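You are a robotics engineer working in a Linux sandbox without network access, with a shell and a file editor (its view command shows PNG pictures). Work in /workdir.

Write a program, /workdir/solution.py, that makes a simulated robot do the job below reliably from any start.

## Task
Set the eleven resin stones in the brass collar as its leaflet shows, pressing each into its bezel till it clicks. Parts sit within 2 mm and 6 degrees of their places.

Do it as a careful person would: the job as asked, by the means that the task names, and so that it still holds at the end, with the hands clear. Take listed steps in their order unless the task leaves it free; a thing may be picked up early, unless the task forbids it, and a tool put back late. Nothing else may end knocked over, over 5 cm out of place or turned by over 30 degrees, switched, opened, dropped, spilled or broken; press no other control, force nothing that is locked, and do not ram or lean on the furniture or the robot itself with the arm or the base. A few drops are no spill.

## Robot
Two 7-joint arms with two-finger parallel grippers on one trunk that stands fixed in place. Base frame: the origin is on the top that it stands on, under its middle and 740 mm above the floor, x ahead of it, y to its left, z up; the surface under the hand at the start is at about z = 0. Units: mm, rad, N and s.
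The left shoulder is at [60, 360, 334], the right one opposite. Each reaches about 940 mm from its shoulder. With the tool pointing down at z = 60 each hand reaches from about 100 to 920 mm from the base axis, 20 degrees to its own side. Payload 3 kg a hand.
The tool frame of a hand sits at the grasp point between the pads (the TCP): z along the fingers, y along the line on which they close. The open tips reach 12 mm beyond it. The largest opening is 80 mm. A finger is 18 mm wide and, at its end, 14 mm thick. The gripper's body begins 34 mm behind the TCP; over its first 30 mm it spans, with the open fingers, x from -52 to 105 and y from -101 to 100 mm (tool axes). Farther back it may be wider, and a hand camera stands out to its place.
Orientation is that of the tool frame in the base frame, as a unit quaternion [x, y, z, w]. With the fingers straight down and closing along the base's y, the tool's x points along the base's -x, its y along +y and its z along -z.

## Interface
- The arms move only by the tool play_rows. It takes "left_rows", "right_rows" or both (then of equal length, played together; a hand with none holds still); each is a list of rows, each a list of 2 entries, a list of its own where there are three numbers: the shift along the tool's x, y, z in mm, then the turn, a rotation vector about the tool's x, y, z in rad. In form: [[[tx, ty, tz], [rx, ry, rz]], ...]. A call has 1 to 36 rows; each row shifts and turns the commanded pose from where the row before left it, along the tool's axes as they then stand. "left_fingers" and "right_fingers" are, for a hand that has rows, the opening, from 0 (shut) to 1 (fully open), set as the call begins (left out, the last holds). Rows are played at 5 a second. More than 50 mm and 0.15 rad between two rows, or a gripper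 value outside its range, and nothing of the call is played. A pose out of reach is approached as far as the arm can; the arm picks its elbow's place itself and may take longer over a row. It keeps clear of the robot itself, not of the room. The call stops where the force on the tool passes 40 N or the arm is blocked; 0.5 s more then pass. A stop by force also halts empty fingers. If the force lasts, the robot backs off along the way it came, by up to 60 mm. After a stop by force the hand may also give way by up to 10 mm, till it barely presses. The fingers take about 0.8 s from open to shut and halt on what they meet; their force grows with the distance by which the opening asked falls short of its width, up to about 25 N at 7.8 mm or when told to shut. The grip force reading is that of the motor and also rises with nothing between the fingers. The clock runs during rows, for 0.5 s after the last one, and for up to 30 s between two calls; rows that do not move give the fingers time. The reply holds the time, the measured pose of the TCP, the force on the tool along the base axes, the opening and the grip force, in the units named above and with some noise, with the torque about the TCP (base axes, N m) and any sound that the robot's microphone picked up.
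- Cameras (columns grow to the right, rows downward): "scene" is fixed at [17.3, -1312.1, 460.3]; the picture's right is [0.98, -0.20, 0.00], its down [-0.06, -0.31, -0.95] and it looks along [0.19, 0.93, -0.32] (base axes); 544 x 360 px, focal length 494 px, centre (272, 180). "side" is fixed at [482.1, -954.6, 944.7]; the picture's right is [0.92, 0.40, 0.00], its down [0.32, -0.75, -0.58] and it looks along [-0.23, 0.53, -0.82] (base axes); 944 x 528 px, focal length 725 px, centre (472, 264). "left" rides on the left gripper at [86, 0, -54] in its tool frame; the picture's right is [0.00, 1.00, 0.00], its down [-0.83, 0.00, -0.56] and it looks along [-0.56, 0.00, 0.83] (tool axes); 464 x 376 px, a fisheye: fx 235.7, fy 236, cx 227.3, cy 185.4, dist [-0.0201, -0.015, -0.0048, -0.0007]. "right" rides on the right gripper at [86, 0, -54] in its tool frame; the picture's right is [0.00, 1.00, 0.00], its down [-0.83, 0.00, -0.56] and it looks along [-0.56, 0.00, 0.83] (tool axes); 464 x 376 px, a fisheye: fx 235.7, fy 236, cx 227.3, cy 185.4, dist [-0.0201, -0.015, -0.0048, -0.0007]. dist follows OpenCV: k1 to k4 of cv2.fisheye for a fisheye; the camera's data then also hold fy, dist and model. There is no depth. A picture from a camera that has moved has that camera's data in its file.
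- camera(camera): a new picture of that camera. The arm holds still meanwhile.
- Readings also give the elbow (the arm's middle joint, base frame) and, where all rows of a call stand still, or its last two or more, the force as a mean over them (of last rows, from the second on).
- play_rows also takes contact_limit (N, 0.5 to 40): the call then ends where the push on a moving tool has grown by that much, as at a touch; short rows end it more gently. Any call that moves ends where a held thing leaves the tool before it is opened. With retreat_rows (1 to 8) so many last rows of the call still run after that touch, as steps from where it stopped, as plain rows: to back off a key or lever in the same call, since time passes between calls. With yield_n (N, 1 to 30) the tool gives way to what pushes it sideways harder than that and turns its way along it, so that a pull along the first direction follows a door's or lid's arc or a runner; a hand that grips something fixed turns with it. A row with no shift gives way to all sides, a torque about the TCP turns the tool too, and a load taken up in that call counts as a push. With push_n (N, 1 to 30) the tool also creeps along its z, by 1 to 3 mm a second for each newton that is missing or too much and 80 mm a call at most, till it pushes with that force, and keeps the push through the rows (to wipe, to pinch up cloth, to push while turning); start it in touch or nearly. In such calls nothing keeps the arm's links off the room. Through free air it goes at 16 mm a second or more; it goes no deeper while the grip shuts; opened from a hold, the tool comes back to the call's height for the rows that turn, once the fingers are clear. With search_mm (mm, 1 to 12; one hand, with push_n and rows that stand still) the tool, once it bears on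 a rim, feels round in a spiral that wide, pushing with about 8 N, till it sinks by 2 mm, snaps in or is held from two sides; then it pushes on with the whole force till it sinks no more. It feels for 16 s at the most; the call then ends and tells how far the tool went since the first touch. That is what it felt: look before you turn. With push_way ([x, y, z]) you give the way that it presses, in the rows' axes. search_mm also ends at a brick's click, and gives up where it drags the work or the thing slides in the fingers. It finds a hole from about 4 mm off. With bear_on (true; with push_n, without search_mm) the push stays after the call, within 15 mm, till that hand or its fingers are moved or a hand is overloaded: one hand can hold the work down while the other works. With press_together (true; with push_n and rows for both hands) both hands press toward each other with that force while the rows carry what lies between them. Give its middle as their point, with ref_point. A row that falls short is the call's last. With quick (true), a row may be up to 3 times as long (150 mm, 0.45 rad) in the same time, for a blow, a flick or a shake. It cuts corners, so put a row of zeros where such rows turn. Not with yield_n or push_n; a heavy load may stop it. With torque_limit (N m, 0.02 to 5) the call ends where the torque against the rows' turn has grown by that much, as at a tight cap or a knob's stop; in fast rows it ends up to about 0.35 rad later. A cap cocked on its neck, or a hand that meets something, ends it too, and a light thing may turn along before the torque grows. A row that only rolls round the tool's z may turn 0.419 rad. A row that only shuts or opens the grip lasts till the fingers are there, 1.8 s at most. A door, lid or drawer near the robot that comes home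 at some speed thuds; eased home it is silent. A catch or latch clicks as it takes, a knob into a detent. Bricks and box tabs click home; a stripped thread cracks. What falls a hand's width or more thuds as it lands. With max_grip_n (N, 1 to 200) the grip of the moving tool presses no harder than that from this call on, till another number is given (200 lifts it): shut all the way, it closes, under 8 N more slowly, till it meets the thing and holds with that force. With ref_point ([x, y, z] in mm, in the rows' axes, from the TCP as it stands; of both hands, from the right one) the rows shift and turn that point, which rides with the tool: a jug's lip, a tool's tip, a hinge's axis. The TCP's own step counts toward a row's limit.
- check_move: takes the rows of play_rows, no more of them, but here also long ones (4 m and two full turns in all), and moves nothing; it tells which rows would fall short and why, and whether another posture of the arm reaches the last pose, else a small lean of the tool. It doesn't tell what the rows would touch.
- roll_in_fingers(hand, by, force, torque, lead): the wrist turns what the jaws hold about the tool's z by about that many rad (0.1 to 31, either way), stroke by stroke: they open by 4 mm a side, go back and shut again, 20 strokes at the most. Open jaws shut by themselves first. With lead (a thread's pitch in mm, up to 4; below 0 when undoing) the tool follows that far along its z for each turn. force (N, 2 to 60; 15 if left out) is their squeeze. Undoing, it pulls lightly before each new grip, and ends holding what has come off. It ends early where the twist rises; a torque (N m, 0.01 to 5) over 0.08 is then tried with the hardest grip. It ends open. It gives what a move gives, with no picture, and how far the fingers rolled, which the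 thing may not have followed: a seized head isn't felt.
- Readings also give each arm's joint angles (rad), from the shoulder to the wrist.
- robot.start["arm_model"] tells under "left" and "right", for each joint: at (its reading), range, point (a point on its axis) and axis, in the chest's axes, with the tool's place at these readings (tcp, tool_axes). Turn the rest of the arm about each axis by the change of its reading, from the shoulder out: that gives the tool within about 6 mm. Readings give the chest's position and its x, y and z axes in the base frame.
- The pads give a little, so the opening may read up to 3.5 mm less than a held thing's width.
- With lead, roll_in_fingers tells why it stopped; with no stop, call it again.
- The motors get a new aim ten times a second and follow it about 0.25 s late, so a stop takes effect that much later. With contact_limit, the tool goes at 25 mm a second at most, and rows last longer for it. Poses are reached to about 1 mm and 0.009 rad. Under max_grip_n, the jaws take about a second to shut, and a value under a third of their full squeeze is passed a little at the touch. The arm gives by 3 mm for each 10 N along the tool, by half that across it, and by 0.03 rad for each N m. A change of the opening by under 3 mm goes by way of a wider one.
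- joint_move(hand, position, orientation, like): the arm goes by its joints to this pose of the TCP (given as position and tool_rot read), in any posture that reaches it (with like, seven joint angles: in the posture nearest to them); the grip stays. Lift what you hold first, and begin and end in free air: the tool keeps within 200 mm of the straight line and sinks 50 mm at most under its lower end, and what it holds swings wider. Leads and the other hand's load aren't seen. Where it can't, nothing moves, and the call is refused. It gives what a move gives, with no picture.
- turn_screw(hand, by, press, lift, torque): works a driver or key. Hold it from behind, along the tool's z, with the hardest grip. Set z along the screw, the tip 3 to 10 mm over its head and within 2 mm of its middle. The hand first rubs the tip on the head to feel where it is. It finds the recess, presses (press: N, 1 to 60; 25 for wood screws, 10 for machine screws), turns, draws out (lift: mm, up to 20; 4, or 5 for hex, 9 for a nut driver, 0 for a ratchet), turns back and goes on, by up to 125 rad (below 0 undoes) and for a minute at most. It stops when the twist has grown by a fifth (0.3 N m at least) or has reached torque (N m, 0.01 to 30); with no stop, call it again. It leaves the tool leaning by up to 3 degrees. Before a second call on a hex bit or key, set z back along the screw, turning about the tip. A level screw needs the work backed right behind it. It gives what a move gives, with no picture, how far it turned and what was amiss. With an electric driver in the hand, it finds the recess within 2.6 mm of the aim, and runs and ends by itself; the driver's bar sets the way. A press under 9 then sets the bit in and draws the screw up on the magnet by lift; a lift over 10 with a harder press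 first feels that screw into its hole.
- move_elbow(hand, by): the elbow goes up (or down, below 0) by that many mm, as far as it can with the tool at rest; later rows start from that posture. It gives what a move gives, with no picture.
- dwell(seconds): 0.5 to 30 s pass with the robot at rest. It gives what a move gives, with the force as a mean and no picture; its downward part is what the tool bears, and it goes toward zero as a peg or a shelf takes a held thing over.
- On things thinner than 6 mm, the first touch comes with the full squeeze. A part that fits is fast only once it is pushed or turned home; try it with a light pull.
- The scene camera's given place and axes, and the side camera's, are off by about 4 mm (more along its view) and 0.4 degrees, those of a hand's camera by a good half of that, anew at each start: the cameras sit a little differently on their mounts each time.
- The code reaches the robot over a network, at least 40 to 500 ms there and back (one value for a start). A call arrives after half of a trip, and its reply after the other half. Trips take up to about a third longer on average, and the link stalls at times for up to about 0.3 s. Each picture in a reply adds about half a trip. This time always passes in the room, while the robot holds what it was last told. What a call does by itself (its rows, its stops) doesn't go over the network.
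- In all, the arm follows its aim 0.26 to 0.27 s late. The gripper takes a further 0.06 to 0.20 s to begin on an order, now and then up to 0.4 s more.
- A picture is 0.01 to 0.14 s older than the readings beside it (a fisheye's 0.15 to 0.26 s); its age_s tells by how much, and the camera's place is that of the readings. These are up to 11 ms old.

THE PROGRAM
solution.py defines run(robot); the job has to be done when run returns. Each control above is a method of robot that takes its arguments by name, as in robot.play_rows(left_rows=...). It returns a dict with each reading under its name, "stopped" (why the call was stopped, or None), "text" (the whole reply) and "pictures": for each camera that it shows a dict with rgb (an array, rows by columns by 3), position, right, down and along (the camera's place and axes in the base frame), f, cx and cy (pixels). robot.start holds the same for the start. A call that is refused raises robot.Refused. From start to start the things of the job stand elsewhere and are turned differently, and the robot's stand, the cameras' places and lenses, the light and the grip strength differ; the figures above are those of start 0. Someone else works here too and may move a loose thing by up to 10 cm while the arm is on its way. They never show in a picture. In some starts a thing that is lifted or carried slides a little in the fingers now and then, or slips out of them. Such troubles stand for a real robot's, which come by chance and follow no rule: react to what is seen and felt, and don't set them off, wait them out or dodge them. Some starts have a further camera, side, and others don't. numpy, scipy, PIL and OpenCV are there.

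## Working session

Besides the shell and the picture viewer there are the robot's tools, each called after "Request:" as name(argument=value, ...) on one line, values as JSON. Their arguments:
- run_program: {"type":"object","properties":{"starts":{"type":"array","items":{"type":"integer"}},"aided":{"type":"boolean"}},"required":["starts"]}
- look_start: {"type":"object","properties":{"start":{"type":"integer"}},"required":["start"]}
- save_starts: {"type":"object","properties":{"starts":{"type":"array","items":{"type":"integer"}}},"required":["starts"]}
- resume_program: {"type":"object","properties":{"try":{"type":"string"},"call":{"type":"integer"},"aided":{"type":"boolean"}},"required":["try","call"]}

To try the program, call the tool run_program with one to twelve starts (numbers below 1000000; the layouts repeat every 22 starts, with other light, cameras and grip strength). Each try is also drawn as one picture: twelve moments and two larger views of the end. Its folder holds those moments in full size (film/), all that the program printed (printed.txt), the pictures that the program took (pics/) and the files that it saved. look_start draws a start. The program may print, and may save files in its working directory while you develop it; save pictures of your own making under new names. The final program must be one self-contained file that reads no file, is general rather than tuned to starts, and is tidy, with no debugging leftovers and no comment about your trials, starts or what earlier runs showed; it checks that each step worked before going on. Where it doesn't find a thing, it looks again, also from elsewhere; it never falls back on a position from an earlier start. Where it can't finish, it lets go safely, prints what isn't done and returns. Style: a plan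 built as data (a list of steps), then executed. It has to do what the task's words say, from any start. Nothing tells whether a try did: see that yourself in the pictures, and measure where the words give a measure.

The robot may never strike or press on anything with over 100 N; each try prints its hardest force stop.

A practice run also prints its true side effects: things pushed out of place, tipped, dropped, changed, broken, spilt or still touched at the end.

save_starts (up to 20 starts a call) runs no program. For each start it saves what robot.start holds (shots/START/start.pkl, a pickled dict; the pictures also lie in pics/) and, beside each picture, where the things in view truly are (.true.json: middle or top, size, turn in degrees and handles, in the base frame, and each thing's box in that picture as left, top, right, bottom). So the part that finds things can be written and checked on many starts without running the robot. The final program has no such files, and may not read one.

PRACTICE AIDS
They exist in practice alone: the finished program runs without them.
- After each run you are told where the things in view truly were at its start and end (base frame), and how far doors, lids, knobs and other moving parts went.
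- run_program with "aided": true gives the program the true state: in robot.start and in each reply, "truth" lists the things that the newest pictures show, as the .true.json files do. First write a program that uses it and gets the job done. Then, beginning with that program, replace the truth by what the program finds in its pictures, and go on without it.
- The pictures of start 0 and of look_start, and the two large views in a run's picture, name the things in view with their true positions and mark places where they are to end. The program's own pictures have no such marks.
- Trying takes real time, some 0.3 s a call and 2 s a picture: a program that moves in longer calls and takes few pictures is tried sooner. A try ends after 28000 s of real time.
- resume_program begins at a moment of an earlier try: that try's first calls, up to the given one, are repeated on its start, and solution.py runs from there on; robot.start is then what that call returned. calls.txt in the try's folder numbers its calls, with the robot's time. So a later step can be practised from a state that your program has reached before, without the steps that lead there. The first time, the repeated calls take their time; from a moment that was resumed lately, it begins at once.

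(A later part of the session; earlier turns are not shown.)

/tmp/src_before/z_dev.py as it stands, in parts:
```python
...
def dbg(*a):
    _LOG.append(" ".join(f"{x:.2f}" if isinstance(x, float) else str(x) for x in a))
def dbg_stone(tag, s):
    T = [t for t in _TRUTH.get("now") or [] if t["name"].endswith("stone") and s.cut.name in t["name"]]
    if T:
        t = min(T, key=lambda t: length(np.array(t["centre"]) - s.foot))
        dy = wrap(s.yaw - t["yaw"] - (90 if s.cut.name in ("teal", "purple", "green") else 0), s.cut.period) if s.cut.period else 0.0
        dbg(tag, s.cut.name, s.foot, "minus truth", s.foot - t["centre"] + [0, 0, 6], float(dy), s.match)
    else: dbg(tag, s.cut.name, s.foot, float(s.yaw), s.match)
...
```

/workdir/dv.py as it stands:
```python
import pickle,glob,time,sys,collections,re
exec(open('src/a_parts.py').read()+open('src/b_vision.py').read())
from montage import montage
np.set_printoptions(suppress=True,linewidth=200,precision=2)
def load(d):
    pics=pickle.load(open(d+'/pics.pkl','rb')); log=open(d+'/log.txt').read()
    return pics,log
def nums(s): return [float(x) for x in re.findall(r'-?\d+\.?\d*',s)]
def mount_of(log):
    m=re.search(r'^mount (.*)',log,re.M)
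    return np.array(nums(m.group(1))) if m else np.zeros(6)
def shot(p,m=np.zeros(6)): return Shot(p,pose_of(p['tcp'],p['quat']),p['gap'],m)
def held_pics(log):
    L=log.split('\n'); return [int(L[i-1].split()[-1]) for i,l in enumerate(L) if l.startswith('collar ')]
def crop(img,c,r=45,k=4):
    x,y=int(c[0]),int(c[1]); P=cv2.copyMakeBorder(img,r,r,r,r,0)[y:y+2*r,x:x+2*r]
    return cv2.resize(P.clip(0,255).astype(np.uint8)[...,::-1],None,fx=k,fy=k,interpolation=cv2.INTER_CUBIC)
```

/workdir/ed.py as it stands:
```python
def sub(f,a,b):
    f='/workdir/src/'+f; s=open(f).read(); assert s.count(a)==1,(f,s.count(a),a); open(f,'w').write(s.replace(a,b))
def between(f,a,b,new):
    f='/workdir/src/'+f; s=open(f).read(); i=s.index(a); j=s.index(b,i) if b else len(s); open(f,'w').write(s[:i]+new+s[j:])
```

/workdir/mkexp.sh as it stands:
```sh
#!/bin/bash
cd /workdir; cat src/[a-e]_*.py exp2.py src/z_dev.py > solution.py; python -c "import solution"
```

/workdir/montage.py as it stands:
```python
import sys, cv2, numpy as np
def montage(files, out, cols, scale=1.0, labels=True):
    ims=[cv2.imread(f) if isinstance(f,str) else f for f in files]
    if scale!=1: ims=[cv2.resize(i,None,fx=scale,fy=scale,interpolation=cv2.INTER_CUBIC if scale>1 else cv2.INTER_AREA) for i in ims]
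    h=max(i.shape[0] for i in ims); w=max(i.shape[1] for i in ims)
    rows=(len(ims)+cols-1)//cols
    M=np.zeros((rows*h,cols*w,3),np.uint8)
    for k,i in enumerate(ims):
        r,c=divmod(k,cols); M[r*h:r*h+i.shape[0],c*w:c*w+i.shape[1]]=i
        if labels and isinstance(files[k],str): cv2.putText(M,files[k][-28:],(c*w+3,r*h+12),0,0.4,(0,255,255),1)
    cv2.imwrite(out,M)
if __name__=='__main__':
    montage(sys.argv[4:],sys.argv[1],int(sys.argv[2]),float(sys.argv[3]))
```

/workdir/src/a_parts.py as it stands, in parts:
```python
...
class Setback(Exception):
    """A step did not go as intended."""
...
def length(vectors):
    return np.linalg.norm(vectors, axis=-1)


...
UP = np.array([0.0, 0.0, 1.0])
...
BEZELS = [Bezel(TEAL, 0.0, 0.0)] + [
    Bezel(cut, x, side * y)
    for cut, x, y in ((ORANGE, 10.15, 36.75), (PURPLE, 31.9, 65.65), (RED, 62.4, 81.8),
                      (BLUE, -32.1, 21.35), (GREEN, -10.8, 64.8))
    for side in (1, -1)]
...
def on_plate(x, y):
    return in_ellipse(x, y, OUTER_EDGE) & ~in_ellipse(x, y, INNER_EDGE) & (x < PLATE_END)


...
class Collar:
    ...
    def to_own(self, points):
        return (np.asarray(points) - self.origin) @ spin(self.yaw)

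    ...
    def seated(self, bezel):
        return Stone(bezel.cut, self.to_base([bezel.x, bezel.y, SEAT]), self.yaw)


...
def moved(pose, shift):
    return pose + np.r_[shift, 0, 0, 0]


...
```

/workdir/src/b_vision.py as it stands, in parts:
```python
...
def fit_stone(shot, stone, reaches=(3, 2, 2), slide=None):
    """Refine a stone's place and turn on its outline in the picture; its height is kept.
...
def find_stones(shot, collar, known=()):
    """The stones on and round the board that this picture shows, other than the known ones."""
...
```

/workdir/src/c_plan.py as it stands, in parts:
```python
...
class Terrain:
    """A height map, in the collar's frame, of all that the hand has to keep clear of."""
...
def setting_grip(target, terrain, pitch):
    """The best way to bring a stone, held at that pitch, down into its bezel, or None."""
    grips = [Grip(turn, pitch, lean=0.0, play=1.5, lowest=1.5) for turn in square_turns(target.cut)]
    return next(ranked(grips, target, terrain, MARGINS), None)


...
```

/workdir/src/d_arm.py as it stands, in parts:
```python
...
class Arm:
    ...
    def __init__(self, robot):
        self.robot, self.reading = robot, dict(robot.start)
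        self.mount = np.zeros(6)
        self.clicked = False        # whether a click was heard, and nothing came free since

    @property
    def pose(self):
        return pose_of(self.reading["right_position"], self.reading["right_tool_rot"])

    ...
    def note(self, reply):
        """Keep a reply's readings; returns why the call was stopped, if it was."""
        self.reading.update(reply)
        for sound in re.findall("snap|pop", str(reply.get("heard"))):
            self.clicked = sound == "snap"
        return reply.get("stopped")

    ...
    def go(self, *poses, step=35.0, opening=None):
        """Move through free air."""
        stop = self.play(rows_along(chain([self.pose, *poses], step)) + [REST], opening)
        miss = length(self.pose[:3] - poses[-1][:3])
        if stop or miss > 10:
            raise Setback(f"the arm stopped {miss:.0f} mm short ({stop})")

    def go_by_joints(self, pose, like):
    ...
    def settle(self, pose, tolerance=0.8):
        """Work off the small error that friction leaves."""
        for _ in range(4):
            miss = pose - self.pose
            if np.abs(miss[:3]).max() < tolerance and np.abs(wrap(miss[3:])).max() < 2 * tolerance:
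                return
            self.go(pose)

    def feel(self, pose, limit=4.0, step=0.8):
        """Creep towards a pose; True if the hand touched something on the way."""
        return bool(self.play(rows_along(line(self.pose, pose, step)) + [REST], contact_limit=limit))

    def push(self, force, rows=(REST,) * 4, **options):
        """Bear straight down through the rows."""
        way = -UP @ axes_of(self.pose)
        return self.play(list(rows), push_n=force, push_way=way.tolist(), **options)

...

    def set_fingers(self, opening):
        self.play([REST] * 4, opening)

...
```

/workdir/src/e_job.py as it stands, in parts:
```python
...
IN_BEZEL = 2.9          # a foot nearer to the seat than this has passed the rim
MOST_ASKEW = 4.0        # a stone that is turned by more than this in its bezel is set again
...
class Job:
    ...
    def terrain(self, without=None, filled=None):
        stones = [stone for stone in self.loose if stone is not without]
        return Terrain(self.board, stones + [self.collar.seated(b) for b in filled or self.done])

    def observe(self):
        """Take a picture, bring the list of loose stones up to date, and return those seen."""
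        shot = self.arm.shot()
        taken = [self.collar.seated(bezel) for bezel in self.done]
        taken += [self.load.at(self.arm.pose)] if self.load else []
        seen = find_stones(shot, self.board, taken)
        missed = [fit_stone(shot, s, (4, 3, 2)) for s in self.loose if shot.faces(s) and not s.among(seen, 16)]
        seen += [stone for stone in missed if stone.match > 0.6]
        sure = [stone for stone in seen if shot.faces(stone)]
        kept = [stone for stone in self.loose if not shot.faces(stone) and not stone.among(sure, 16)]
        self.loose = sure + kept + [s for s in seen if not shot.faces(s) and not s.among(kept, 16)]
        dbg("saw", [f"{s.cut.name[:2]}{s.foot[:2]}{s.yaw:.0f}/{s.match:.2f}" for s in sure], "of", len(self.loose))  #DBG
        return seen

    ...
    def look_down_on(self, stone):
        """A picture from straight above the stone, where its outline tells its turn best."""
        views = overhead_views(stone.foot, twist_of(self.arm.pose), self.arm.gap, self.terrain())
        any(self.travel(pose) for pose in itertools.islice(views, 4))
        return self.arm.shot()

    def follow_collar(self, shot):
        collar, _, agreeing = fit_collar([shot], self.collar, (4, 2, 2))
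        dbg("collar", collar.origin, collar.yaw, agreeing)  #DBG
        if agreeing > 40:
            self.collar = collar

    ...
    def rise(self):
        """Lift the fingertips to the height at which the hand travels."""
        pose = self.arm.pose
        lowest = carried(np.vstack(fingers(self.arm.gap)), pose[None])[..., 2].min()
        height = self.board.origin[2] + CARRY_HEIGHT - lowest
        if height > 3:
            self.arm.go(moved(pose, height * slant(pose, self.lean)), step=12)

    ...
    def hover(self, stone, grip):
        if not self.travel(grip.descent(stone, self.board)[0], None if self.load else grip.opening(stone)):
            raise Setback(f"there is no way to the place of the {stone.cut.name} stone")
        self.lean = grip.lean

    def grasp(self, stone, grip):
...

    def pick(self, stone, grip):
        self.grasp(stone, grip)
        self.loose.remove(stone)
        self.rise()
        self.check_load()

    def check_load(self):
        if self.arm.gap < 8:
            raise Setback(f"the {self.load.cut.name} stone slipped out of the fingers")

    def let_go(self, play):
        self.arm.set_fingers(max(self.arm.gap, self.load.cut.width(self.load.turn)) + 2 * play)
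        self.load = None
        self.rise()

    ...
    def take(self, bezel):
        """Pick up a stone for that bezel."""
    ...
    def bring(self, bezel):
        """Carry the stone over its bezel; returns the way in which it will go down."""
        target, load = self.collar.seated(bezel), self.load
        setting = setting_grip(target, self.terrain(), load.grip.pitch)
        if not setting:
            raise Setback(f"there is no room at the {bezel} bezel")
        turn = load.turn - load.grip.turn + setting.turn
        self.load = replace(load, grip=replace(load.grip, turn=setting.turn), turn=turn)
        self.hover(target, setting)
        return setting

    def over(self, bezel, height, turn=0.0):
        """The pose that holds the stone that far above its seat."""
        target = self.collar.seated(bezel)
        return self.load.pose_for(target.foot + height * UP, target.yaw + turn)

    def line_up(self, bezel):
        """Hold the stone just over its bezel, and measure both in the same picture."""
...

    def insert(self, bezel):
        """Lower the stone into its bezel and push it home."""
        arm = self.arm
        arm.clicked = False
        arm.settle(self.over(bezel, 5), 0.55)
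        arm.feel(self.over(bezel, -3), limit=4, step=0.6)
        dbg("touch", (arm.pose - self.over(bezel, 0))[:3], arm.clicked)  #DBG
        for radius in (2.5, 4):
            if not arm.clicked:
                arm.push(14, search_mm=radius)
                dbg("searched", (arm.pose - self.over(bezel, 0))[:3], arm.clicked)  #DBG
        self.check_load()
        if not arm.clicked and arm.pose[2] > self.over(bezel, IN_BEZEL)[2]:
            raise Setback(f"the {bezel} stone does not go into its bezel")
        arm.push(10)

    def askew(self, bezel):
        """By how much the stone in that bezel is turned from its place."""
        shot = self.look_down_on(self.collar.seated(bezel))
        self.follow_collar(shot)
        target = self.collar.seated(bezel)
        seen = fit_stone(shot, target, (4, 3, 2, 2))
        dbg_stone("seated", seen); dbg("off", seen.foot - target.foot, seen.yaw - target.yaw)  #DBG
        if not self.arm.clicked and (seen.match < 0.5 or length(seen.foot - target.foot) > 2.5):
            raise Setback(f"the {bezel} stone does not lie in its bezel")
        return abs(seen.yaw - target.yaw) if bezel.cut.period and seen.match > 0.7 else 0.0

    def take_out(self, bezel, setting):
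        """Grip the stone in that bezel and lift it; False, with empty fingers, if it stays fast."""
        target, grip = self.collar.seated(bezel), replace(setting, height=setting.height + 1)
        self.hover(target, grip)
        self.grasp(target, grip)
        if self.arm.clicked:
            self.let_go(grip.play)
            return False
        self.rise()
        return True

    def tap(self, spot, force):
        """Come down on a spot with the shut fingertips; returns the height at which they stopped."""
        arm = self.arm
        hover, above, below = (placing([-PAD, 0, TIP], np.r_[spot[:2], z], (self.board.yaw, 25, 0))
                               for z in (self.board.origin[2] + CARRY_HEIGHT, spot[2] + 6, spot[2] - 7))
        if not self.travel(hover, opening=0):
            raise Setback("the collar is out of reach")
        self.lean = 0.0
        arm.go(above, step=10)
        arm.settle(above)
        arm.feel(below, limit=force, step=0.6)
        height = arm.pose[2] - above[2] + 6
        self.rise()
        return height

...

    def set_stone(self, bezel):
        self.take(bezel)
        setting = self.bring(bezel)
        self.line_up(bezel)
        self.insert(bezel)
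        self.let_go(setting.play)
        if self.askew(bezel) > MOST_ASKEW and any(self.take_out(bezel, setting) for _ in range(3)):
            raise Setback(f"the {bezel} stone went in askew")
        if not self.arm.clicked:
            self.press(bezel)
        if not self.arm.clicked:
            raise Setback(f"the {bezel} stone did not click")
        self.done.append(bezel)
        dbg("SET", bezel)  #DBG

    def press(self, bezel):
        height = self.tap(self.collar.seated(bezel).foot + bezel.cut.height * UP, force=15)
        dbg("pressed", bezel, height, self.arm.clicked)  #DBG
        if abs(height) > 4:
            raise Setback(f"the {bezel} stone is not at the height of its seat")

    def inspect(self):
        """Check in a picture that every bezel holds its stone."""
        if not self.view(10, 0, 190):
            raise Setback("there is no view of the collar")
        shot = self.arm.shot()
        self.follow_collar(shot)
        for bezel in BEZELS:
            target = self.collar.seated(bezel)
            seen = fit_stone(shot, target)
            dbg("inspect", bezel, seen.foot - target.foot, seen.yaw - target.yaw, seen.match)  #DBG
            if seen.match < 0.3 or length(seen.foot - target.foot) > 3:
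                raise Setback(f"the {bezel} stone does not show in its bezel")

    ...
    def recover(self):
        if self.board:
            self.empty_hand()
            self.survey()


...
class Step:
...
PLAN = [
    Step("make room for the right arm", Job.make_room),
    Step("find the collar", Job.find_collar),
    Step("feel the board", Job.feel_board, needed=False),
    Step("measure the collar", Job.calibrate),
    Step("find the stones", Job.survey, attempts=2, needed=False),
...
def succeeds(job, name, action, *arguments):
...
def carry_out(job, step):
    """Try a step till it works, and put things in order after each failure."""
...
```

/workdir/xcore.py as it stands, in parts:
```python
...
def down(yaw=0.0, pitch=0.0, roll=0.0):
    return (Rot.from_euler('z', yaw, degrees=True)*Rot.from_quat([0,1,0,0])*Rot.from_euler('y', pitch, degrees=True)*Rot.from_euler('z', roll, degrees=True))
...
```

```bash
cd /workdir && n=$(grep -n "SETBACK" runs/024_start25/log.txt | head -1 | cut -d: -f1); sed -n "$((n-16)),$((n+22))p" runs/024_start25/log.txt | grep -v -E "rows=1 t" | cut -c1-250; cat > vw.py <<'E'
# vw.py run k1 k2 ... : tile pictures
exec(open('dv.py').read())
d=glob.glob('runs/'+sys.argv[1]+'*')[0]; pics,log=load(d); T=[]
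for k in sys.argv[2:]:
    p=pics[int(k)]; im=np.ascontiguousarray(p['rgb'][...,::-1]); im=cv2.resize(im,None,fx=1.5,fy=1.5,interpolation=cv2.INTER_CUBIC); cv2.putText(im,k,(5,20),0,0.7,(0,255,255),2); T.append(im)
    print(k,[(t['name'].split()[-2],t['centre'],t['yaw'],t['tilt']) for t in p.get('truth') or [] if t['name'].endswith('stone') and (t['tilt']>3 or 10<t['centre'][2]<28 or t['centre'][2]>31)])
T+= [T[0]*0]*(len(T)%2)
cv2.imwrite('v/a.png',np.vstack([np.hstack(T[i:i+2]) for i in range(0,len(T),2)]))
E
```

```text
  #194 picture 33
saw ['te[ 380.3 -439.3]108/1.00', 'bl[ 321.7 -418.5]2/0.94', 're[ 279.9 -438.9]5/0.90', 'pu[ 350.8 -357.1]44/0.85', 'or[ 284.5 -358.7]3/0.60'] of 12
look teal [ 380.3 -439.3    1.3] minus truth [-0.7 -2.3  1.3] 0.32 1.00
WAY Grip(turn=np.float64(0.0), pitch=25, lean=1.0, play=4.0, height=3.8, lowest=0.0)
  #196 rows=5 t352 [ 399.3 -490.1   75.9  -69.5   25.    -0. ] F[-0.  -0.5  0.1] g30.2 q3 -0.2 
  #198 picture 34
above teal [ 380.3 -439.3    1.3] minus truth [-0.7 -2.3  1.3] 0.16 1.00
  #200 rows=4 fingers=0.37 t356 [ 385.9 -458.2   67.7  -71.6   25.    -0.1] F[ 0.   0.5 -0.3] g30.2 q3 -0.1 
  #201 rows=3 t358 [ 383.  -446.1   32.3  -71.9   24.8    0.2] F[-1.4  0.8 -0.5] g30.2 q3 -0.1 
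  #202 rows=2 t359 [ 381.9 -444.5   33.4  -71.5   25.1   -0.1] F[-0.8  0.  -0.3] g30.2 q3 -0.1 
  #203 rows=9 contact_limit=5 t361 [ 381.  -439.    20.8  -72.    25.1   -0.1] F[-0.4 -0.4  0.1] g30.2 q3 -0.1 
  #204 rows=4 fingers=0.0 t363 [ 381.1 -439.    20.9  -72.    25.1   -0.1] F[ 0.2 -0.   0.1] g19.9 q3 -0.1 
  #205 rows=6 t365 [ 386.5 -459.1   66.2  -72.    25.1   -0.1] F[-0.1 -0.5  0.1] g19.9 q3 -0.1 
  #207 rows=13 t370 [ 300.9 -191.3   66.3    0.1   24.7   -0.1] F[-0.6  0.8  0.2] g0.1 q3 0.3 stopped in row 13 (right hand): the held thing left the tool; the commanded pose is now the measured one
SETBACK the arm stopped 1 mm short (stopped in row 13 (right hand): the held thing left the tool; the commanded pose is now the measured one)
  #208 rows=4 fingers=0.05 t371 [ 300.9 -191.3   66.2    0.1   24.7   -0.1] F[-0.   0.  -0.1] g4.1 q3 0.3 
  #210 rows=10 t374 [ 366.1 -361.5  206.7   -0.    25.2    0.1] F[-0.2 -0.4  0.3] g4.1 q3 0.0 
  #212 picture 35
saw ['pu[ 350.9 -357.7]43/1.00', 're[ 280.4 -439.3]3/1.00', 'bl[ 321.9 -418.9]-0/1.00', 'or[ 281.7 -358.7]-0/0.96', 'te[ 321.6 -275.7]167/0.75'] of 12
  #214 rows=8 t379 [ 354.9 -191.1  204.9    0.1   25.     0.1] F[ 0.1  0.4 -0.3] g4.1 q3 0.3 
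  #216 picture 36
saw ['pu[ 351.1 -358.6]43/1.00', 'bl[ 322.1 -418.7]27/0.98', 'or[ 282.1 -358.6]2/0.96', 're[365.  -43.8]-108/0.96', 'gr[418.5  -6.7]50/0.92', 'or[116.6 -80.2]18/0.88', 'bl[264.  -46.4]8/0.79', 'te[ 323.8 -279.8]167/0.50'] of 11
  #218 rows=8 t384 [366.8 -20.4 206.3   0.1  24.8  -0.1] F[0.3 0.6 0.2] g4.1 q3 0.4 
  #220 picture 37
saw ['pu[360.1  32.2]144/1.00', 're[364.6 -43.1]-1/1.00', 'gr[417.9  -6.9]52/1.00', 'gr[283.4  46.6]9/1.00', 'bl[263.9 -47.5]3/0.98', 'or[116.9 -79.9]15/0.88'] of 11
===== set the middle teal stone 1
  #222 rows=11 t390 [ 343.8 -273.7   95.2   17.    24.9    0.2] F[ 0.6 -0.7  0. ] g4.1 q3 0.2 
  #224 picture 38
saw ['or[ 282.1 -358.2]1/0.98', 'pu[ 351.3 -357.5]41/0.88', 'bl[ 322.2 -418.7]-0/0.81'] of 10
SETBACK the teal stone is not where it was
  #225 rows=4 fingers=0.1 t394 [ 343.8 -273.6   95.2   16.9   25.     0.2] F[-0.   0.2 -0.2] g7.9 q3 0.2 
  #227 rows=8 t397 [ 365.4 -359.8  207.9   -0.2   25.    -0.2] F[-0.1 -0.5  0.3] g7.9 q3 0.0 
```

```bash
cd /workdir && python vw.py 024_start25 35 36 38 42
```

```text
35 [('teal', [322.0, -274.0, 34.0], 167.0, 90)]
36 [('teal', [322.0, -274.0, 34.0], 167.0, 90)]
38 [('teal', [322.0, -274.0, 34.0], 167.0, 90)]
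42 [('teal', [322.0, -274.0, 34.0], 167.0, 90)]
```

View /workdir/v/a.png

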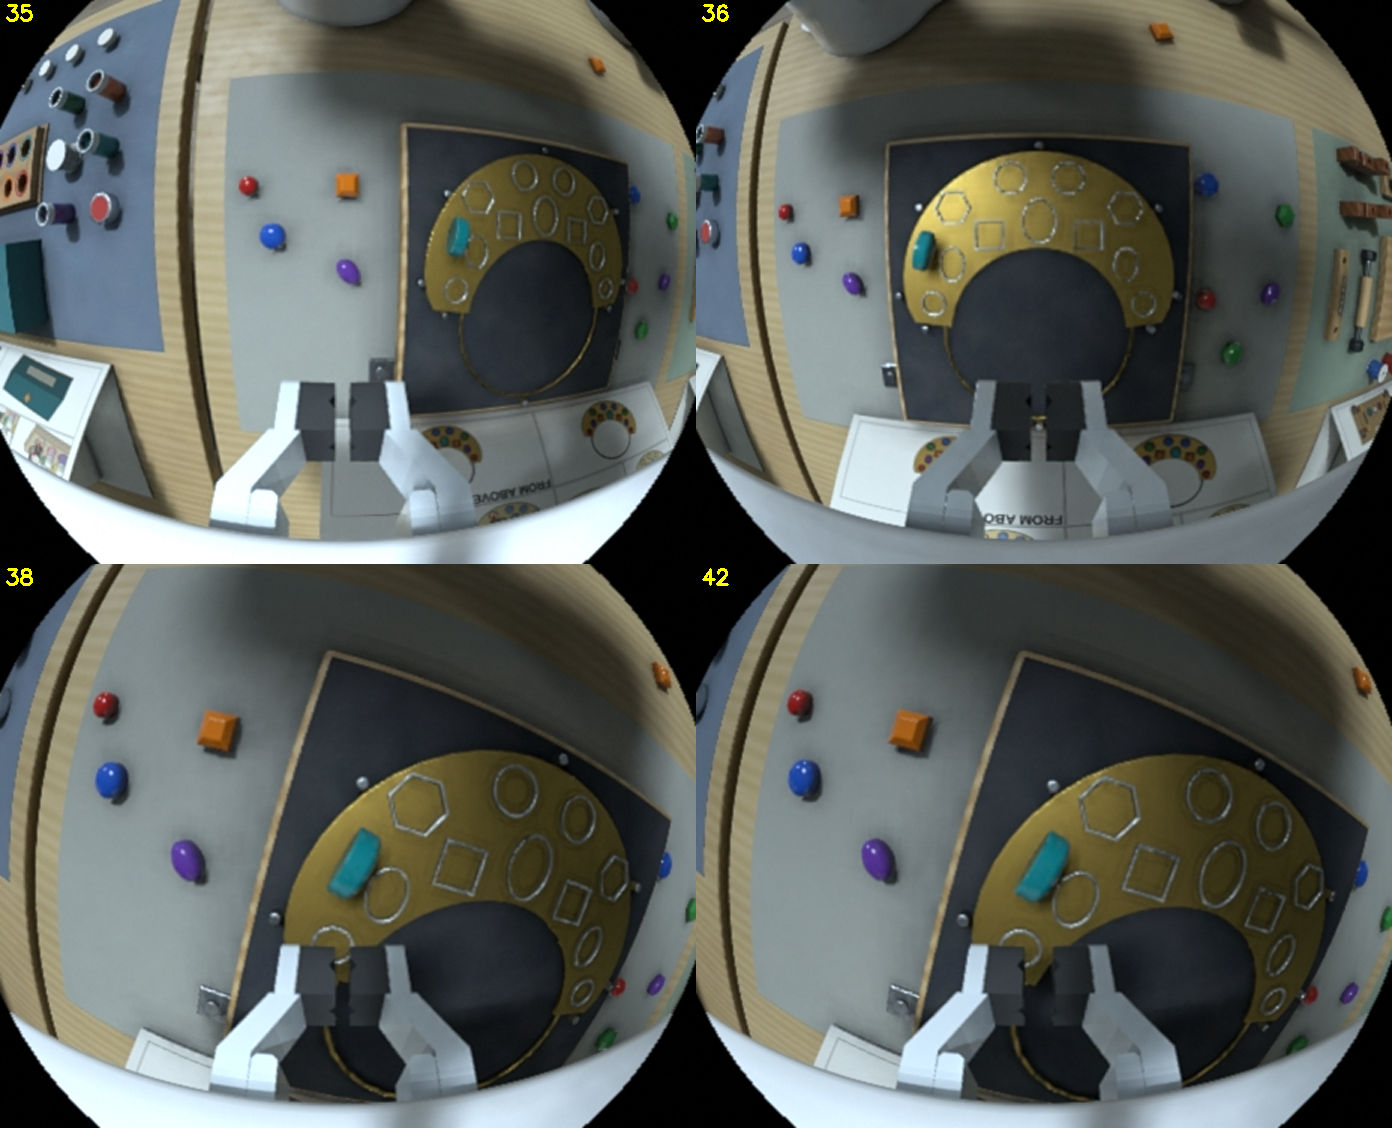

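```bash
cd /workdir && export OMP_NUM_THREADS=1 && python - <<'E'
from ed import *
sub('d_arm.py','''        self.clicked = False        # whether a click was heard, and nothing came free since
''','''        self.sounds = []            # of stones that click in ("snap") or come free ("pop")
''')
sub('d_arm.py','''        for sound in re.findall("snap|pop", str(reply.get("heard"))):
            self.clicked = sound == "snap"
''','''        self.sounds += re.findall("snap|pop", str(reply.get("heard")))
''')
sub('d_arm.py','''            raise Setback(f"the arm stopped {miss:.0f} mm short ({stop})")
''','''            raise Setback(stop or f"the arm stopped {miss:.0f} mm short")
        if length(self.reading["right_wrist_force"]) > 10:
            raise Setback("the hand has met something")
''')
sub('d_arm.py','''    def set_fingers(self''','''    def weight(self):
        """What the hand bears, in N."""
        self.note(self.robot.dwell(seconds=3))
        return -self.reading["right_mean force"][2]

    def set_fingers(self''')
sub('e_job.py','''        seen = find_stones(shot, self.board, taken)
''','''        seen = [stone for stone in find_stones(shot, self.board, taken)
                if all(length(stone.foot - other.foot) > 10 for other in taken)]
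''')
between('e_job.py','    def pick(self, stone, grip):','    def check_load','''    def comes_free(self):
        """Lift the gripped stone a little; if the collar comes with it, put it back and let go."""
        low = self.arm.pose
        self.arm.go(moved(low, 5 * UP), step=2)
        if self.arm.weight() < 0.5:
            return True
        self.arm.feel(low)
        self.let_go(1.5)
        return False

    def pick(self, stone, grip):
        self.grasp(stone, grip)
        self.loose.remove(stone)
        if on_plate(*self.board.to_own(stone.foot)[:2]) and not self.comes_free():
            raise Setback(f"the {stone.cut.name} stone is fast in the collar")
        self.rise()
        self.check_load()

''')
sub('e_job.py','''        """Carry the stone over its bezel; returns the way in which it will go down."""''','''        """Carry the stone over its bezel."""''')
sub('e_job.py','''        self.hover(target, setting)
        return setting
''','''        self.hover(target, setting)
''')
between('e_job.py','    def insert(self, bezel):','    def tap(self','''    def insert(self, bezel):
        """Lower the stone into its bezel and push it home."""
        arm = self.arm
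        arm.sounds.clear()
        arm.settle(self.over(bezel, 5), 0.55)
        arm.feel(self.over(bezel, -3), limit=4, step=0.6)
        dbg("touch", (arm.pose - self.over(bezel, 0))[:3], arm.sounds)  #DBG
        for radius in (2.5, 4):
            if "snap" not in arm.sounds:
                arm.push(14, search_mm=radius)
                dbg("searched", (arm.pose - self.over(bezel, 0))[:3], arm.sounds)  #DBG
        self.check_load()
        if arm.pose[2] > self.over(bezel, IN_BEZEL + 2 * ("snap" in arm.sounds))[2]:
            raise Setback(f"the {bezel} stone does not go into its bezel")
        arm.push(6)
        self.done.append(bezel)

    def sits_true(self, bezel):
        """Whether the stone in that bezel, seen from above, is in its place and not askew."""
        shot = self.look_down_on(self.collar.seated(bezel))
        self.follow_collar(shot)
        target = self.collar.seated(bezel)
        seen = fit_stone(shot, target, (4, 3, 2, 2))
        dbg_stone("seated", seen); dbg("off", seen.foot - target.foot, seen.yaw - target.yaw)  #DBG
        if "snap" not in self.arm.sounds and (seen.match < 0.5 or length(seen.foot - target.foot) > 2.5):
            self.done.remove(bezel)
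            raise Setback(f"the {bezel} stone does not lie in its bezel")
        return not bezel.cut.period or seen.match < 0.7 or abs(seen.yaw - target.yaw) < MOST_ASKEW

    def take_out(self, bezel):
        """Lift the stone out of that bezel; False, with empty fingers, if it stays fast."""
        target = self.collar.seated(bezel)
        grip = setting_grip(target, self.terrain(filled=self.done[:-1]), 25)
        if not grip:
            return False
        grip = replace(grip, height=grip.height + 1)
        self.hover(target, grip)
        self.grasp(target, grip)
        if not self.comes_free():
            return False
        self.done.remove(bezel)
        return True

''')
sub('e_job.py','''        return Terrain(self.board, stones + [self.collar.seated(b) for b in filled or self.done])''','''        bezels = self.done if filled is None else filled
        return Terrain(self.board, stones + [self.collar.seated(bezel) for bezel in bezels])''')
between('e_job.py','    def set_stone(self, bezel):','    def inspect(self):','''    def set_stone(self, bezel):
        if bezel not in self.done:
            self.take(bezel)
            self.bring(bezel)
            self.line_up(bezel)
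            self.insert(bezel)
            self.let_go(1.5)
        true = self.sits_true(bezel)
        if true and self.arm.sounds[-1:] != ["snap"]:
            self.press(bezel)
        if not (true and "snap" in self.arm.sounds) and any(self.take_out(bezel) for _ in range(3)):
            raise Setback(f"the {bezel} stone " + ("did not click" if true else "went in askew"))
        dbg("SET", bezel)  #DBG

    def press(self, bezel):
        height = self.tap(self.collar.seated(bezel).foot + bezel.cut.height * UP, force=15)
        dbg("pressed", bezel, height, self.arm.sounds)  #DBG
        if abs(height) > 4:
            raise Setback(f"the {bezel} stone is not at the height of its seat")

''')
E
cat > exp2.py <<'E'


def run(robot):
    job = Job(robot); arm = job.arm
    for step in PLAN[:5]:
        carry_out(job, step)
    dbg("EXP weight", arm.weight(), arm.weight())
    bring, count = Job.bring, {}
    def bad(self, bezel):
        bring(self, bezel)
        if bezel not in count and bezel.cut.oval:
            count[bezel] = 1
            self.load = replace(self.load, turn=self.load.turn + (7 if len(count) % 2 else -6))
    Job.bring = bad
    for bezel in BEZELS[:5]:
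        carry_out(job, Step(f"set {bezel}", Job.set_stone, (bezel,), attempts=4))
        if not bezel.cut.oval:
            dbg("EXP forced take out", job.take_out(bezel), arm.sounds)
            if job.load:
                job.recover(); carry_out(job, Step(f"set {bezel}", Job.set_stone, (bezel,), attempts=4))
    succeeds(job, "withdraw", Job.withdraw)
E
./mkexp.sh
```

```text
(no output)
```

Request:
run_program(starts=[30,42], aided=true)

```text
start 30: the program ran to its end; ended at 820 s after 491 calls; force stops 0; side effects: none; picture: runs/025_start30/film.png
truly, at the start (base frame, mm): oval teal stone middle [277.0, -625.0, 6.0], turned -56.0 degrees; square orange stone middle [148.0, -276.0, 6.0], turned -76.0 degrees; square orange stone middle [310.0, -580.0, 6.0], turned -109.0 degrees; oval purple stone middle [278.0, -538.0, 6.0], turned -12.0 degrees; oval purple stone middle [364.0, -245.0, 6.0], turned -114.0 degrees; round red stone middle [214.0, -462.0, 6.0], turned -93.0 degrees; round red stone middle [321.0, -235.0, 6.0], turned -106.0 degrees; round blue stone middle [185.0, -333.0, 6.0], turned -86.0 degrees; round blue stone middle [186.0, -575.0, 6.0], turned -80.0 degrees; six-sided green stone middle [394.0, -180.0, 6.0], turned -42.0 degrees; six-sided green stone middle [180.0, -193.0, 6.0], turned -52.0 degrees; blue thread spool middle [475.0, 90.0, 18.0], turned -90.0 degrees; comb bar middle [365.0, -50.0, 10.0], turned -90.0 degrees; warp roller middle [373.0, 10.0, 12.0], turned -90.0 degrees; vial stopper middle [95.0, -814.0, 9.0], turned 90.0 degrees; orange bead vial middle [170.0, -785.0, 23.0], turned -90.0 degrees
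truly, at the end (base frame, mm): oval teal stone middle [302.0, -391.0, 30.0], turned -91.0 degrees; square orange stone middle [312.0, -354.0, 29.0], turned -91.0 degrees; square orange stone middle [312.0, -427.0, 29.0], turned -180.0 degrees; oval purple stone middle [334.0, -456.0, 30.0], turned 90.0 degrees; oval purple stone middle [333.0, -325.0, 30.0], turned -91.0 degrees; round red stone middle [214.0, -462.0, 6.0], turned -93.0 degrees; round red stone middle [321.0, -235.0, 6.0], turned -106.0 degrees; round blue stone middle [185.0, -333.0, 6.0], turned -86.0 degrees; round blue stone middle [186.0, -575.0, 6.0], turned -80.0 degrees; six-sided green stone middle [394.0, -180.0, 6.0], turned -42.0 degrees; six-sided green stone middle [278.0, -215.0, 6.0], turned -52.0 degrees; brass collar middle [358.0, -391.0, 23.0], turned -90.0 degrees; collar leaflet middle [589.0, -404.0, 133.0], turned -88.0 degrees; loom leaflet middle [614.0, 205.0, 133.0], turned -90.0 degrees; comb bar middle [365.0, -50.0, 10.0], turned -90.0 degrees; white bead pot middle [475.0, 263.0, 16.0], turned -90.0 degrees
set middle teal: the middle teal stone went in askew
set left purple: the left purple stone went in askew
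set right purple: the right purple stone went in askew

start 42: the program ran to its end; ended at 839 s after 601 calls; force stops 0; side effects: none; picture: runs/025_start42/film.png
truly, at the start (base frame, mm): oval teal stone middle [278.0, -441.0, 6.0], turned -12.0 degrees; square orange stone middle [199.0, 0.0, 6.0], turned -88.0 degrees; square orange stone middle [171.0, -270.0, 6.0], turned -140.0 degrees; oval purple stone middle [428.0, -377.0, 6.0], turned -57.0 degrees; oval purple stone middle [200.0, 63.0, 6.0], turned -142.0 degrees; round red stone middle [224.0, -338.0, 6.0], turned -112.0 degrees; round red stone middle [370.0, 26.0, 6.0], turned -110.0 degrees; round blue stone middle [295.0, -18.0, 6.0], turned -75.0 degrees; round blue stone middle [328.0, -415.0, 6.0], turned -120.0 degrees; six-sided green stone middle [356.0, -35.0, 6.0], turned -111.0 degrees; six-sided green stone middle [175.0, -54.0, 6.0], turned -71.0 degrees; collar leaflet middle [598.0, -201.0, 133.0], turned -91.0 degrees; clasp tin middle [290.0, -585.0, 9.0], turned -90.0 degrees; purple bead vial middle [290.0, -645.0, 23.0], turned -90.0 degrees; teal bead vial middle [230.0, -585.0, 23.0], turned -90.0 degrees; white elastic reel middle [230.0, -645.0, 15.0], turned -90.0 degrees
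truly, at the end (base frame, mm): oval teal stone middle [301.0, -188.0, 30.0], turned -90.0 degrees; square orange stone middle [311.0, -152.0, 29.0], turned -91.0 degrees; square orange stone middle [310.0, -225.0, 29.0], turned -91.0 degrees; oval purple stone middle [332.0, -254.0, 30.0], turned -90.0 degrees; oval purple stone middle [333.0, -123.0, 30.0], turned 88.0 degrees; round red stone middle [224.0, -338.0, 6.0], turned -112.0 degrees; round red stone middle [370.0, 26.0, 6.0], turned -110.0 degrees; round blue stone middle [295.0, -18.0, 6.0], turned -75.0 degrees; round blue stone middle [328.0, -415.0, 6.0], turned -120.0 degrees; six-sided green stone middle [356.0, -35.0, 6.0], turned -111.0 degrees; six-sided green stone middle [175.0, -54.0, 6.0], turned -71.0 degrees; brass collar middle [357.0, -189.0, 23.0], turned -91.0 degrees; collar leaflet middle [598.0, -201.0, 133.0], turned -91.0 degrees; loom leaflet middle [614.0, 405.0, 133.0], turned -90.0 degrees; blue thread spool middle [475.0, 290.0, 18.0], turned -90.0 degrees; clasp tin middle [290.0, -585.0, 9.0], turned -90.0 degrees
set middle teal: the middle teal stone went in askew
set right orange: stopped in row 9 (right hand): the held thing left the tool; the commanded pose is now the measured one
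set left purple: the left purple stone went in askew
set right purple: the right purple stone went in askew
```

```bash
cd /workdir && for s in 30 42; do grep -E "^EXP|seconds=|^off|^seated|^above|heard|^SET|^pressed" runs/025_start$s/log.txt | sed -E 's/\| stopped.*//; s/\[ *[0-9. -]+\] F/F/; s/the right tool went since the first touch//' | cut -c1-120; echo; done
```

```text
  #47 seconds=3 t75 F[-0.  -0.   0.2] g80.0 q3 0.1 
  #48 seconds=3 t79 F[ 0.1  0.  -0.1] g80.0 q3 0.1 
EXP weight -0.21 0.10
above teal [ 278.1 -626.2    1.3] minus truth [ 1.1 -1.2  1.3] -0.45 1.00
  #73 rows=14 contact_limit=4 t118 F[-0.5  0.3 -1.6] g19.5 q3 -0.1 heard: snap 
seated teal [ 302.6 -391.5   24.3] minus truth [ 0.6 -0.5  0.3] 0.05 1.00
off [-0.1 -0.1  0. ] 6.98
  #86 rows=4 fingers=0.0 t138 F[-0.2  0.8 -0. ] g20.0 q3 -0.1 heard: pop
  #88 seconds=3 t144 F[-0.1  0.1  0. ] g20.0 q3 -0.1 
SETBACK the middle teal stone went in askew
above teal [ 383.3 -554.6    1.3] minus truth [ 1.3 -0.6  1.3] 1.09 1.00
  #133 rows=4 push_n=14 search_mm=2.5 t212 F[-0.9  2.6  9.1] g19.3 q3 -0.1 : [0.2, 0.7, -0.8] | heard: snap 
seated teal [ 301.2 -392.6   24.3] minus truth [ 1.2 -0.6  0.3] -0.05 1.00
off [-0.1 -0.1  0. ] -1.15
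SET middle teal
  #193 rows=4 push_n=14 search_mm=2.5 t325 F[0.9 1.4 9.1] g16.5 q3 0.0 : [0.5, 0.3, -0.8] | heard: snap 
seated orange [ 310.7 -355.6   24.3] minus truth [ 0.7 -0.6  1.3] 0.19 0.98
off [-0.1 -0.1  0. ] 0.09
SET left orange
  #206 rows=4 t345 F[ 0.2 -0.2 -0.8] g16.9 q3 0.0 heard: pop
  #207 seconds=3 t349 F[ 0.1 -0.1 -0. ] g16.9 q3 0.0 
EXP forced take out True ['snap', 'pop']
  #248 rows=4 push_n=14 search_mm=2.5 t417 F[-2.   0.8  9.7] g16.6 q3 0.0 : [0.2, 0.3, -0.8] | heard: snap 
  #250 rows=4 fingers=0.26 t421 F[0.  0.1 0.1] g20.7 q3 0.0 heard: pop
seated orange [ 310.8 -355.7   24.3] minus truth [ 0.8 -0.7  1.3] 0.21 1.00
off [-0.1 -0.1  0. ] -0.77
pressed left orange -0.90 ['snap', 'pop']
SET left orange
  #278 rows=15 contact_limit=4 t467 F[ 0.  -0.3  0.1] g16.9 q3 -0.1 heard: snap 
seated orange [ 312.2 -427.8   24.3] minus truth [ 1.2 -0.8  1.3] 0.08 1.00
off [-0.2 -0.1  0. ] 0.12
SET right orange
  #290 rows=4 fingers=0.0 t486 F[-3.1  0.4 -0.1] g16.8 q3 -0.1 heard: pop
  #291 rows=4 t487 F[-3.6  0.6 -2.4] g16.8 q3 -0.1 heard: snap
  #292 seconds=3 t491 F[-3.5  0.6 -2.9] g16.8 q3 -0.1 
EXP forced take out False ['snap', 'pop', 'snap']
above purple [ 357.1 -232.9    1.3] minus truth [ 1.1 -0.9  1.3] 0.26 1.00
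  #337 rows=14 contact_limit=4 t575 F[-0.4 -0.5  0.7] g13.5 q3 0.1 heard: snap 
seated purple [ 334.9 -325.6   24.3] minus truth [ 0.9 -0.6  0.3] -0.46 1.00
off [-0.3 -0.3  0. ] -6.46
  #350 rows=4 t595 F[0. 0. 0.] g14.3 q3 0.1 heard: pop
  #351 seconds=3 t599 F[ 0.2  0.  -0.1] g14.3 q3 0.1 
SETBACK the left purple stone went in askew
above purple [ 324.5 -147.6    1.3] minus truth [ 1.5 -0.6  1.3] 0.10 0.96
  #396 rows=4 push_n=14 search_mm=2.5 t671 F[-4.1  1.1  8.8] g13.6 q3 0.1 : [-0.7, 0.3, -0.7] | heard: snap 
seated purple [ 334.9 -326.5   24.3] minus truth [ 0.9 -1.5  0.3] -0.63 1.00
off [-0.2 -0.2  0. ] -1.44
SET left purple
above purple [ 279.6 -539.4    1.3] minus truth [ 1.6 -1.4  1.3] -1.15 0.96
  #425 rows=4 push_n=14 search_mm=2.5 t717 F[-1.4  1.6  8.9] g14.1 q3 -0.1 : [-0.6, 0.3, -0.8] | heard: snap 
seated purple [ 333.8 -456.4   24.3] minus truth [ 0.8 -0.4  0.3] -0.84 1.00
off [-0.2 -0.   0. ] 7.27
  #438 rows=4 t737 F[ 0.1 -0.6 -1.1] g14.4 q3 -0.1 heard: pop
  #439 seconds=3 t741 F[-0.2 -0.1 -0.1] g14.4 q3 -0.1 
SETBACK the right purple stone went in askew
above purple [ 342.9 -556.9    1.3] minus truth [ 0.9 -0.9  1.3] 0.66 1.00
  #482 rows=16 contact_limit=4 t806 F[ 0.4 -0.8  0.8] g13.8 q3 -0.1 heard: snap 
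seated purple [ 334.8 -457.4   24.3] minus truth [ 0.8 -1.4  0.3] -0.20 1.00
off [-0.2 -0.   0. ] -0.32
SET right purple

  #45 seconds=3 t60 F[0.1 0.2 0. ] g79.7 q3 0.4 
  #46 seconds=3 t64 F[-0.   0.1 -0.1] g79.7 q3 0.4 
EXP weight -0.00 0.05
above teal [ 276.8 -440.     1.2] minus truth [-1.2  1.   1.2] 0.70 1.00
  #75 rows=4 push_n=14 search_mm=2.5 t112 F[-1.3 -0.8  8.7] g19.3 q3 0.3 : [0.1, -0.1, -0.8] | heard: snap 
seated teal [ 300.  -187.4   24.2] minus truth [-1.   0.6  0.2] 1.95 0.85
off [ 0.  -0.1  0. ] 9.24
  #88 rows=4 fingers=0.0 t129 F[-0.9 -2.3  0.2] g20.7 q3 0.3 heard: pop
  #90 seconds=3 t134 F[-0.  -0.1 -0.2] g20.7 q3 0.3 
SETBACK the middle teal stone went in askew
above teal [ 360.1 -351.8    1.2] minus truth [-0.9  1.2  1.2] -0.74 1.00
  #137 rows=4 push_n=14 search_mm=2.5 t194 F[-1.  -3.6  8.9] g19.4 q3 0.3 : [0.2, -0.7, -0.7] | heard: snap 
seated teal [ 299.8 -187.2   24.2] minus truth [-1.2  0.8  0.2] -1.61 0.83
off [ 0.1 -0.2  0. ] -0.78
SET middle teal
  #176 rows=4 push_n=14 search_mm=2.5 t268 F[ 0.4 -0.5  7.8] g16.7 q3 0.3 : [1.5, -0.9, -2.5] | heard: snap 
seated orange [ 309.5 -151.1   24.2] minus truth [-0.5  0.9  1.2] -0.84 0.94
off [0. 0. 0.] -0.66
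SET left orange
  #189 rows=4 fingers=0.0 t285 F[ 1.9 -0.2  0.3] g16.8 q3 0.3 heard: pop
  #191 seconds=3 t290 F[ 0.  -0.1 -0.1] g16.8 q3 0.3 
EXP forced take out True ['snap', 'pop']
  #234 rows=4 push_n=14 search_mm=2.5 t350 F[ 0.1 -0.3  8. ] g16.5 q3 0.3 : [1.9, 0.2, -2.2] | heard: snap 
seated orange [ 309.6 -151.8   24.2] minus truth [-0.4  1.2  1.2] -0.08 0.94
off [ 0.  -0.1  0. ] -0.00
SET left orange
SETBACK stopped in row 9 (right hand): the held thing left the tool; the commanded pose is now the measured one
  #288 rows=4 push_n=14 search_mm=2.5 t421 F[ 2.1 -1.4  8.2] g16.7 q3 0.3 : [0.7, -0.5, -1.2] | heard: snap 
seated orange [ 308.9 -225.5   24.2] minus truth [-1.1  1.5  1.2] -0.11 0.98
off [-0.   0.1  0. ] 0.65
SET right orange
  #301 rows=4 fingers=0.0 t437 F[1.7 0.1 0.3] g16.4 q3 0.3 heard: pop
  #303 seconds=3 t442 F[-0.1 -0.  -0.1] g16.4 q3 0.3 
EXP forced take out True ['snap', 'pop']
  #344 rows=4 push_n=14 search_mm=2.5 t498 F[ 2.  -1.9  8.6] g16.5 q3 0.3 : [0.8, -0.2, -1.3] | heard: snap 
seated orange [ 308.6 -224.9   24.2] minus truth [-1.4  1.1  1.2] -0.06 1.00
off [-0.  -0.1  0. ] 0.02
SET right orange
above purple [279.   59.1   1.2] minus truth [-1.   1.1  1.2] 1.53 1.00
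  #401 rows=15 contact_limit=4 t573 F[-0.6 -0.9 -2.1] g13.5 q3 0.3 heard: snap 
seated purple [ 332.2 -122.2   24.2] minus truth [-0.8  0.8  0.2] -0.31 1.00
off [-0. -0.  0.] -7.52
  #414 rows=4 fingers=0.0 t589 F[ 0.1 -2.1  0.3] g14.4 q3 0.3 heard: pop
  #416 seconds=3 t594 F[ 0.1 -0.1 -0.1] g14.4 q3 0.3 
SETBACK the left purple stone went in askew
above purple [299.9  57.9   1.2] minus truth [-1.1  0.9  1.2] 0.65 1.00
  #460 rows=14 contact_limit=4 t655 F[-1.2 -1.1 -0.4] g13.7 q3 0.4 heard: snap 
seated purple [ 332.1 -122.    24.2] minus truth [-0.9  1.   0.2] 1.19 1.00
off [-0.1 -0.1  0. ] -0.26
SET left purple
above purple [ 379.2 -354.7    1.2] minus truth [-0.8  1.3  1.2] -0.21 1.00
  #518 rows=4 push_n=14 search_mm=2.5 t727 F[-1.3 -2.5  8.6] g13.6 q3 0.2 : [-0.3, -0.9, -1.8] | heard: snap 
seated purple [ 330.6 -253.4   24.2] minus truth [-1.4  0.6  0.2] -0.16 1.00
off [-0.2 -0.3  0. ] 7.41
  #533 seconds=3 t749 F[-0.6 -3.7 -1.5] g14.4 q3 0.2 
  #542 rows=4 t762 F[-0.5  0.8  0. ] g14.1 q3 0.2 heard: pop
  #543 seconds=3 t766 F[-0.1  0.  -0.1] g14.1 q3 0.2 
SETBACK the right purple stone went in askew
above purple [ 379.9 -352.9    1.2] minus truth [-1.1  1.1  1.2] -1.04 1.00
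  #592 rows=4 push_n=14 search_mm=2.5 t828 F[-1.3 -0.6  7.9] g13.6 q3 0.2 : [-0.3, -2.6, -2.6] | heard: snap 
seated purple [ 330.3 -253.5   24.2] minus truth [-1.7  0.5  0.2] -0.26 1.00
off [-0.2 -0.2  0. ] 0.38
SET right purple
```

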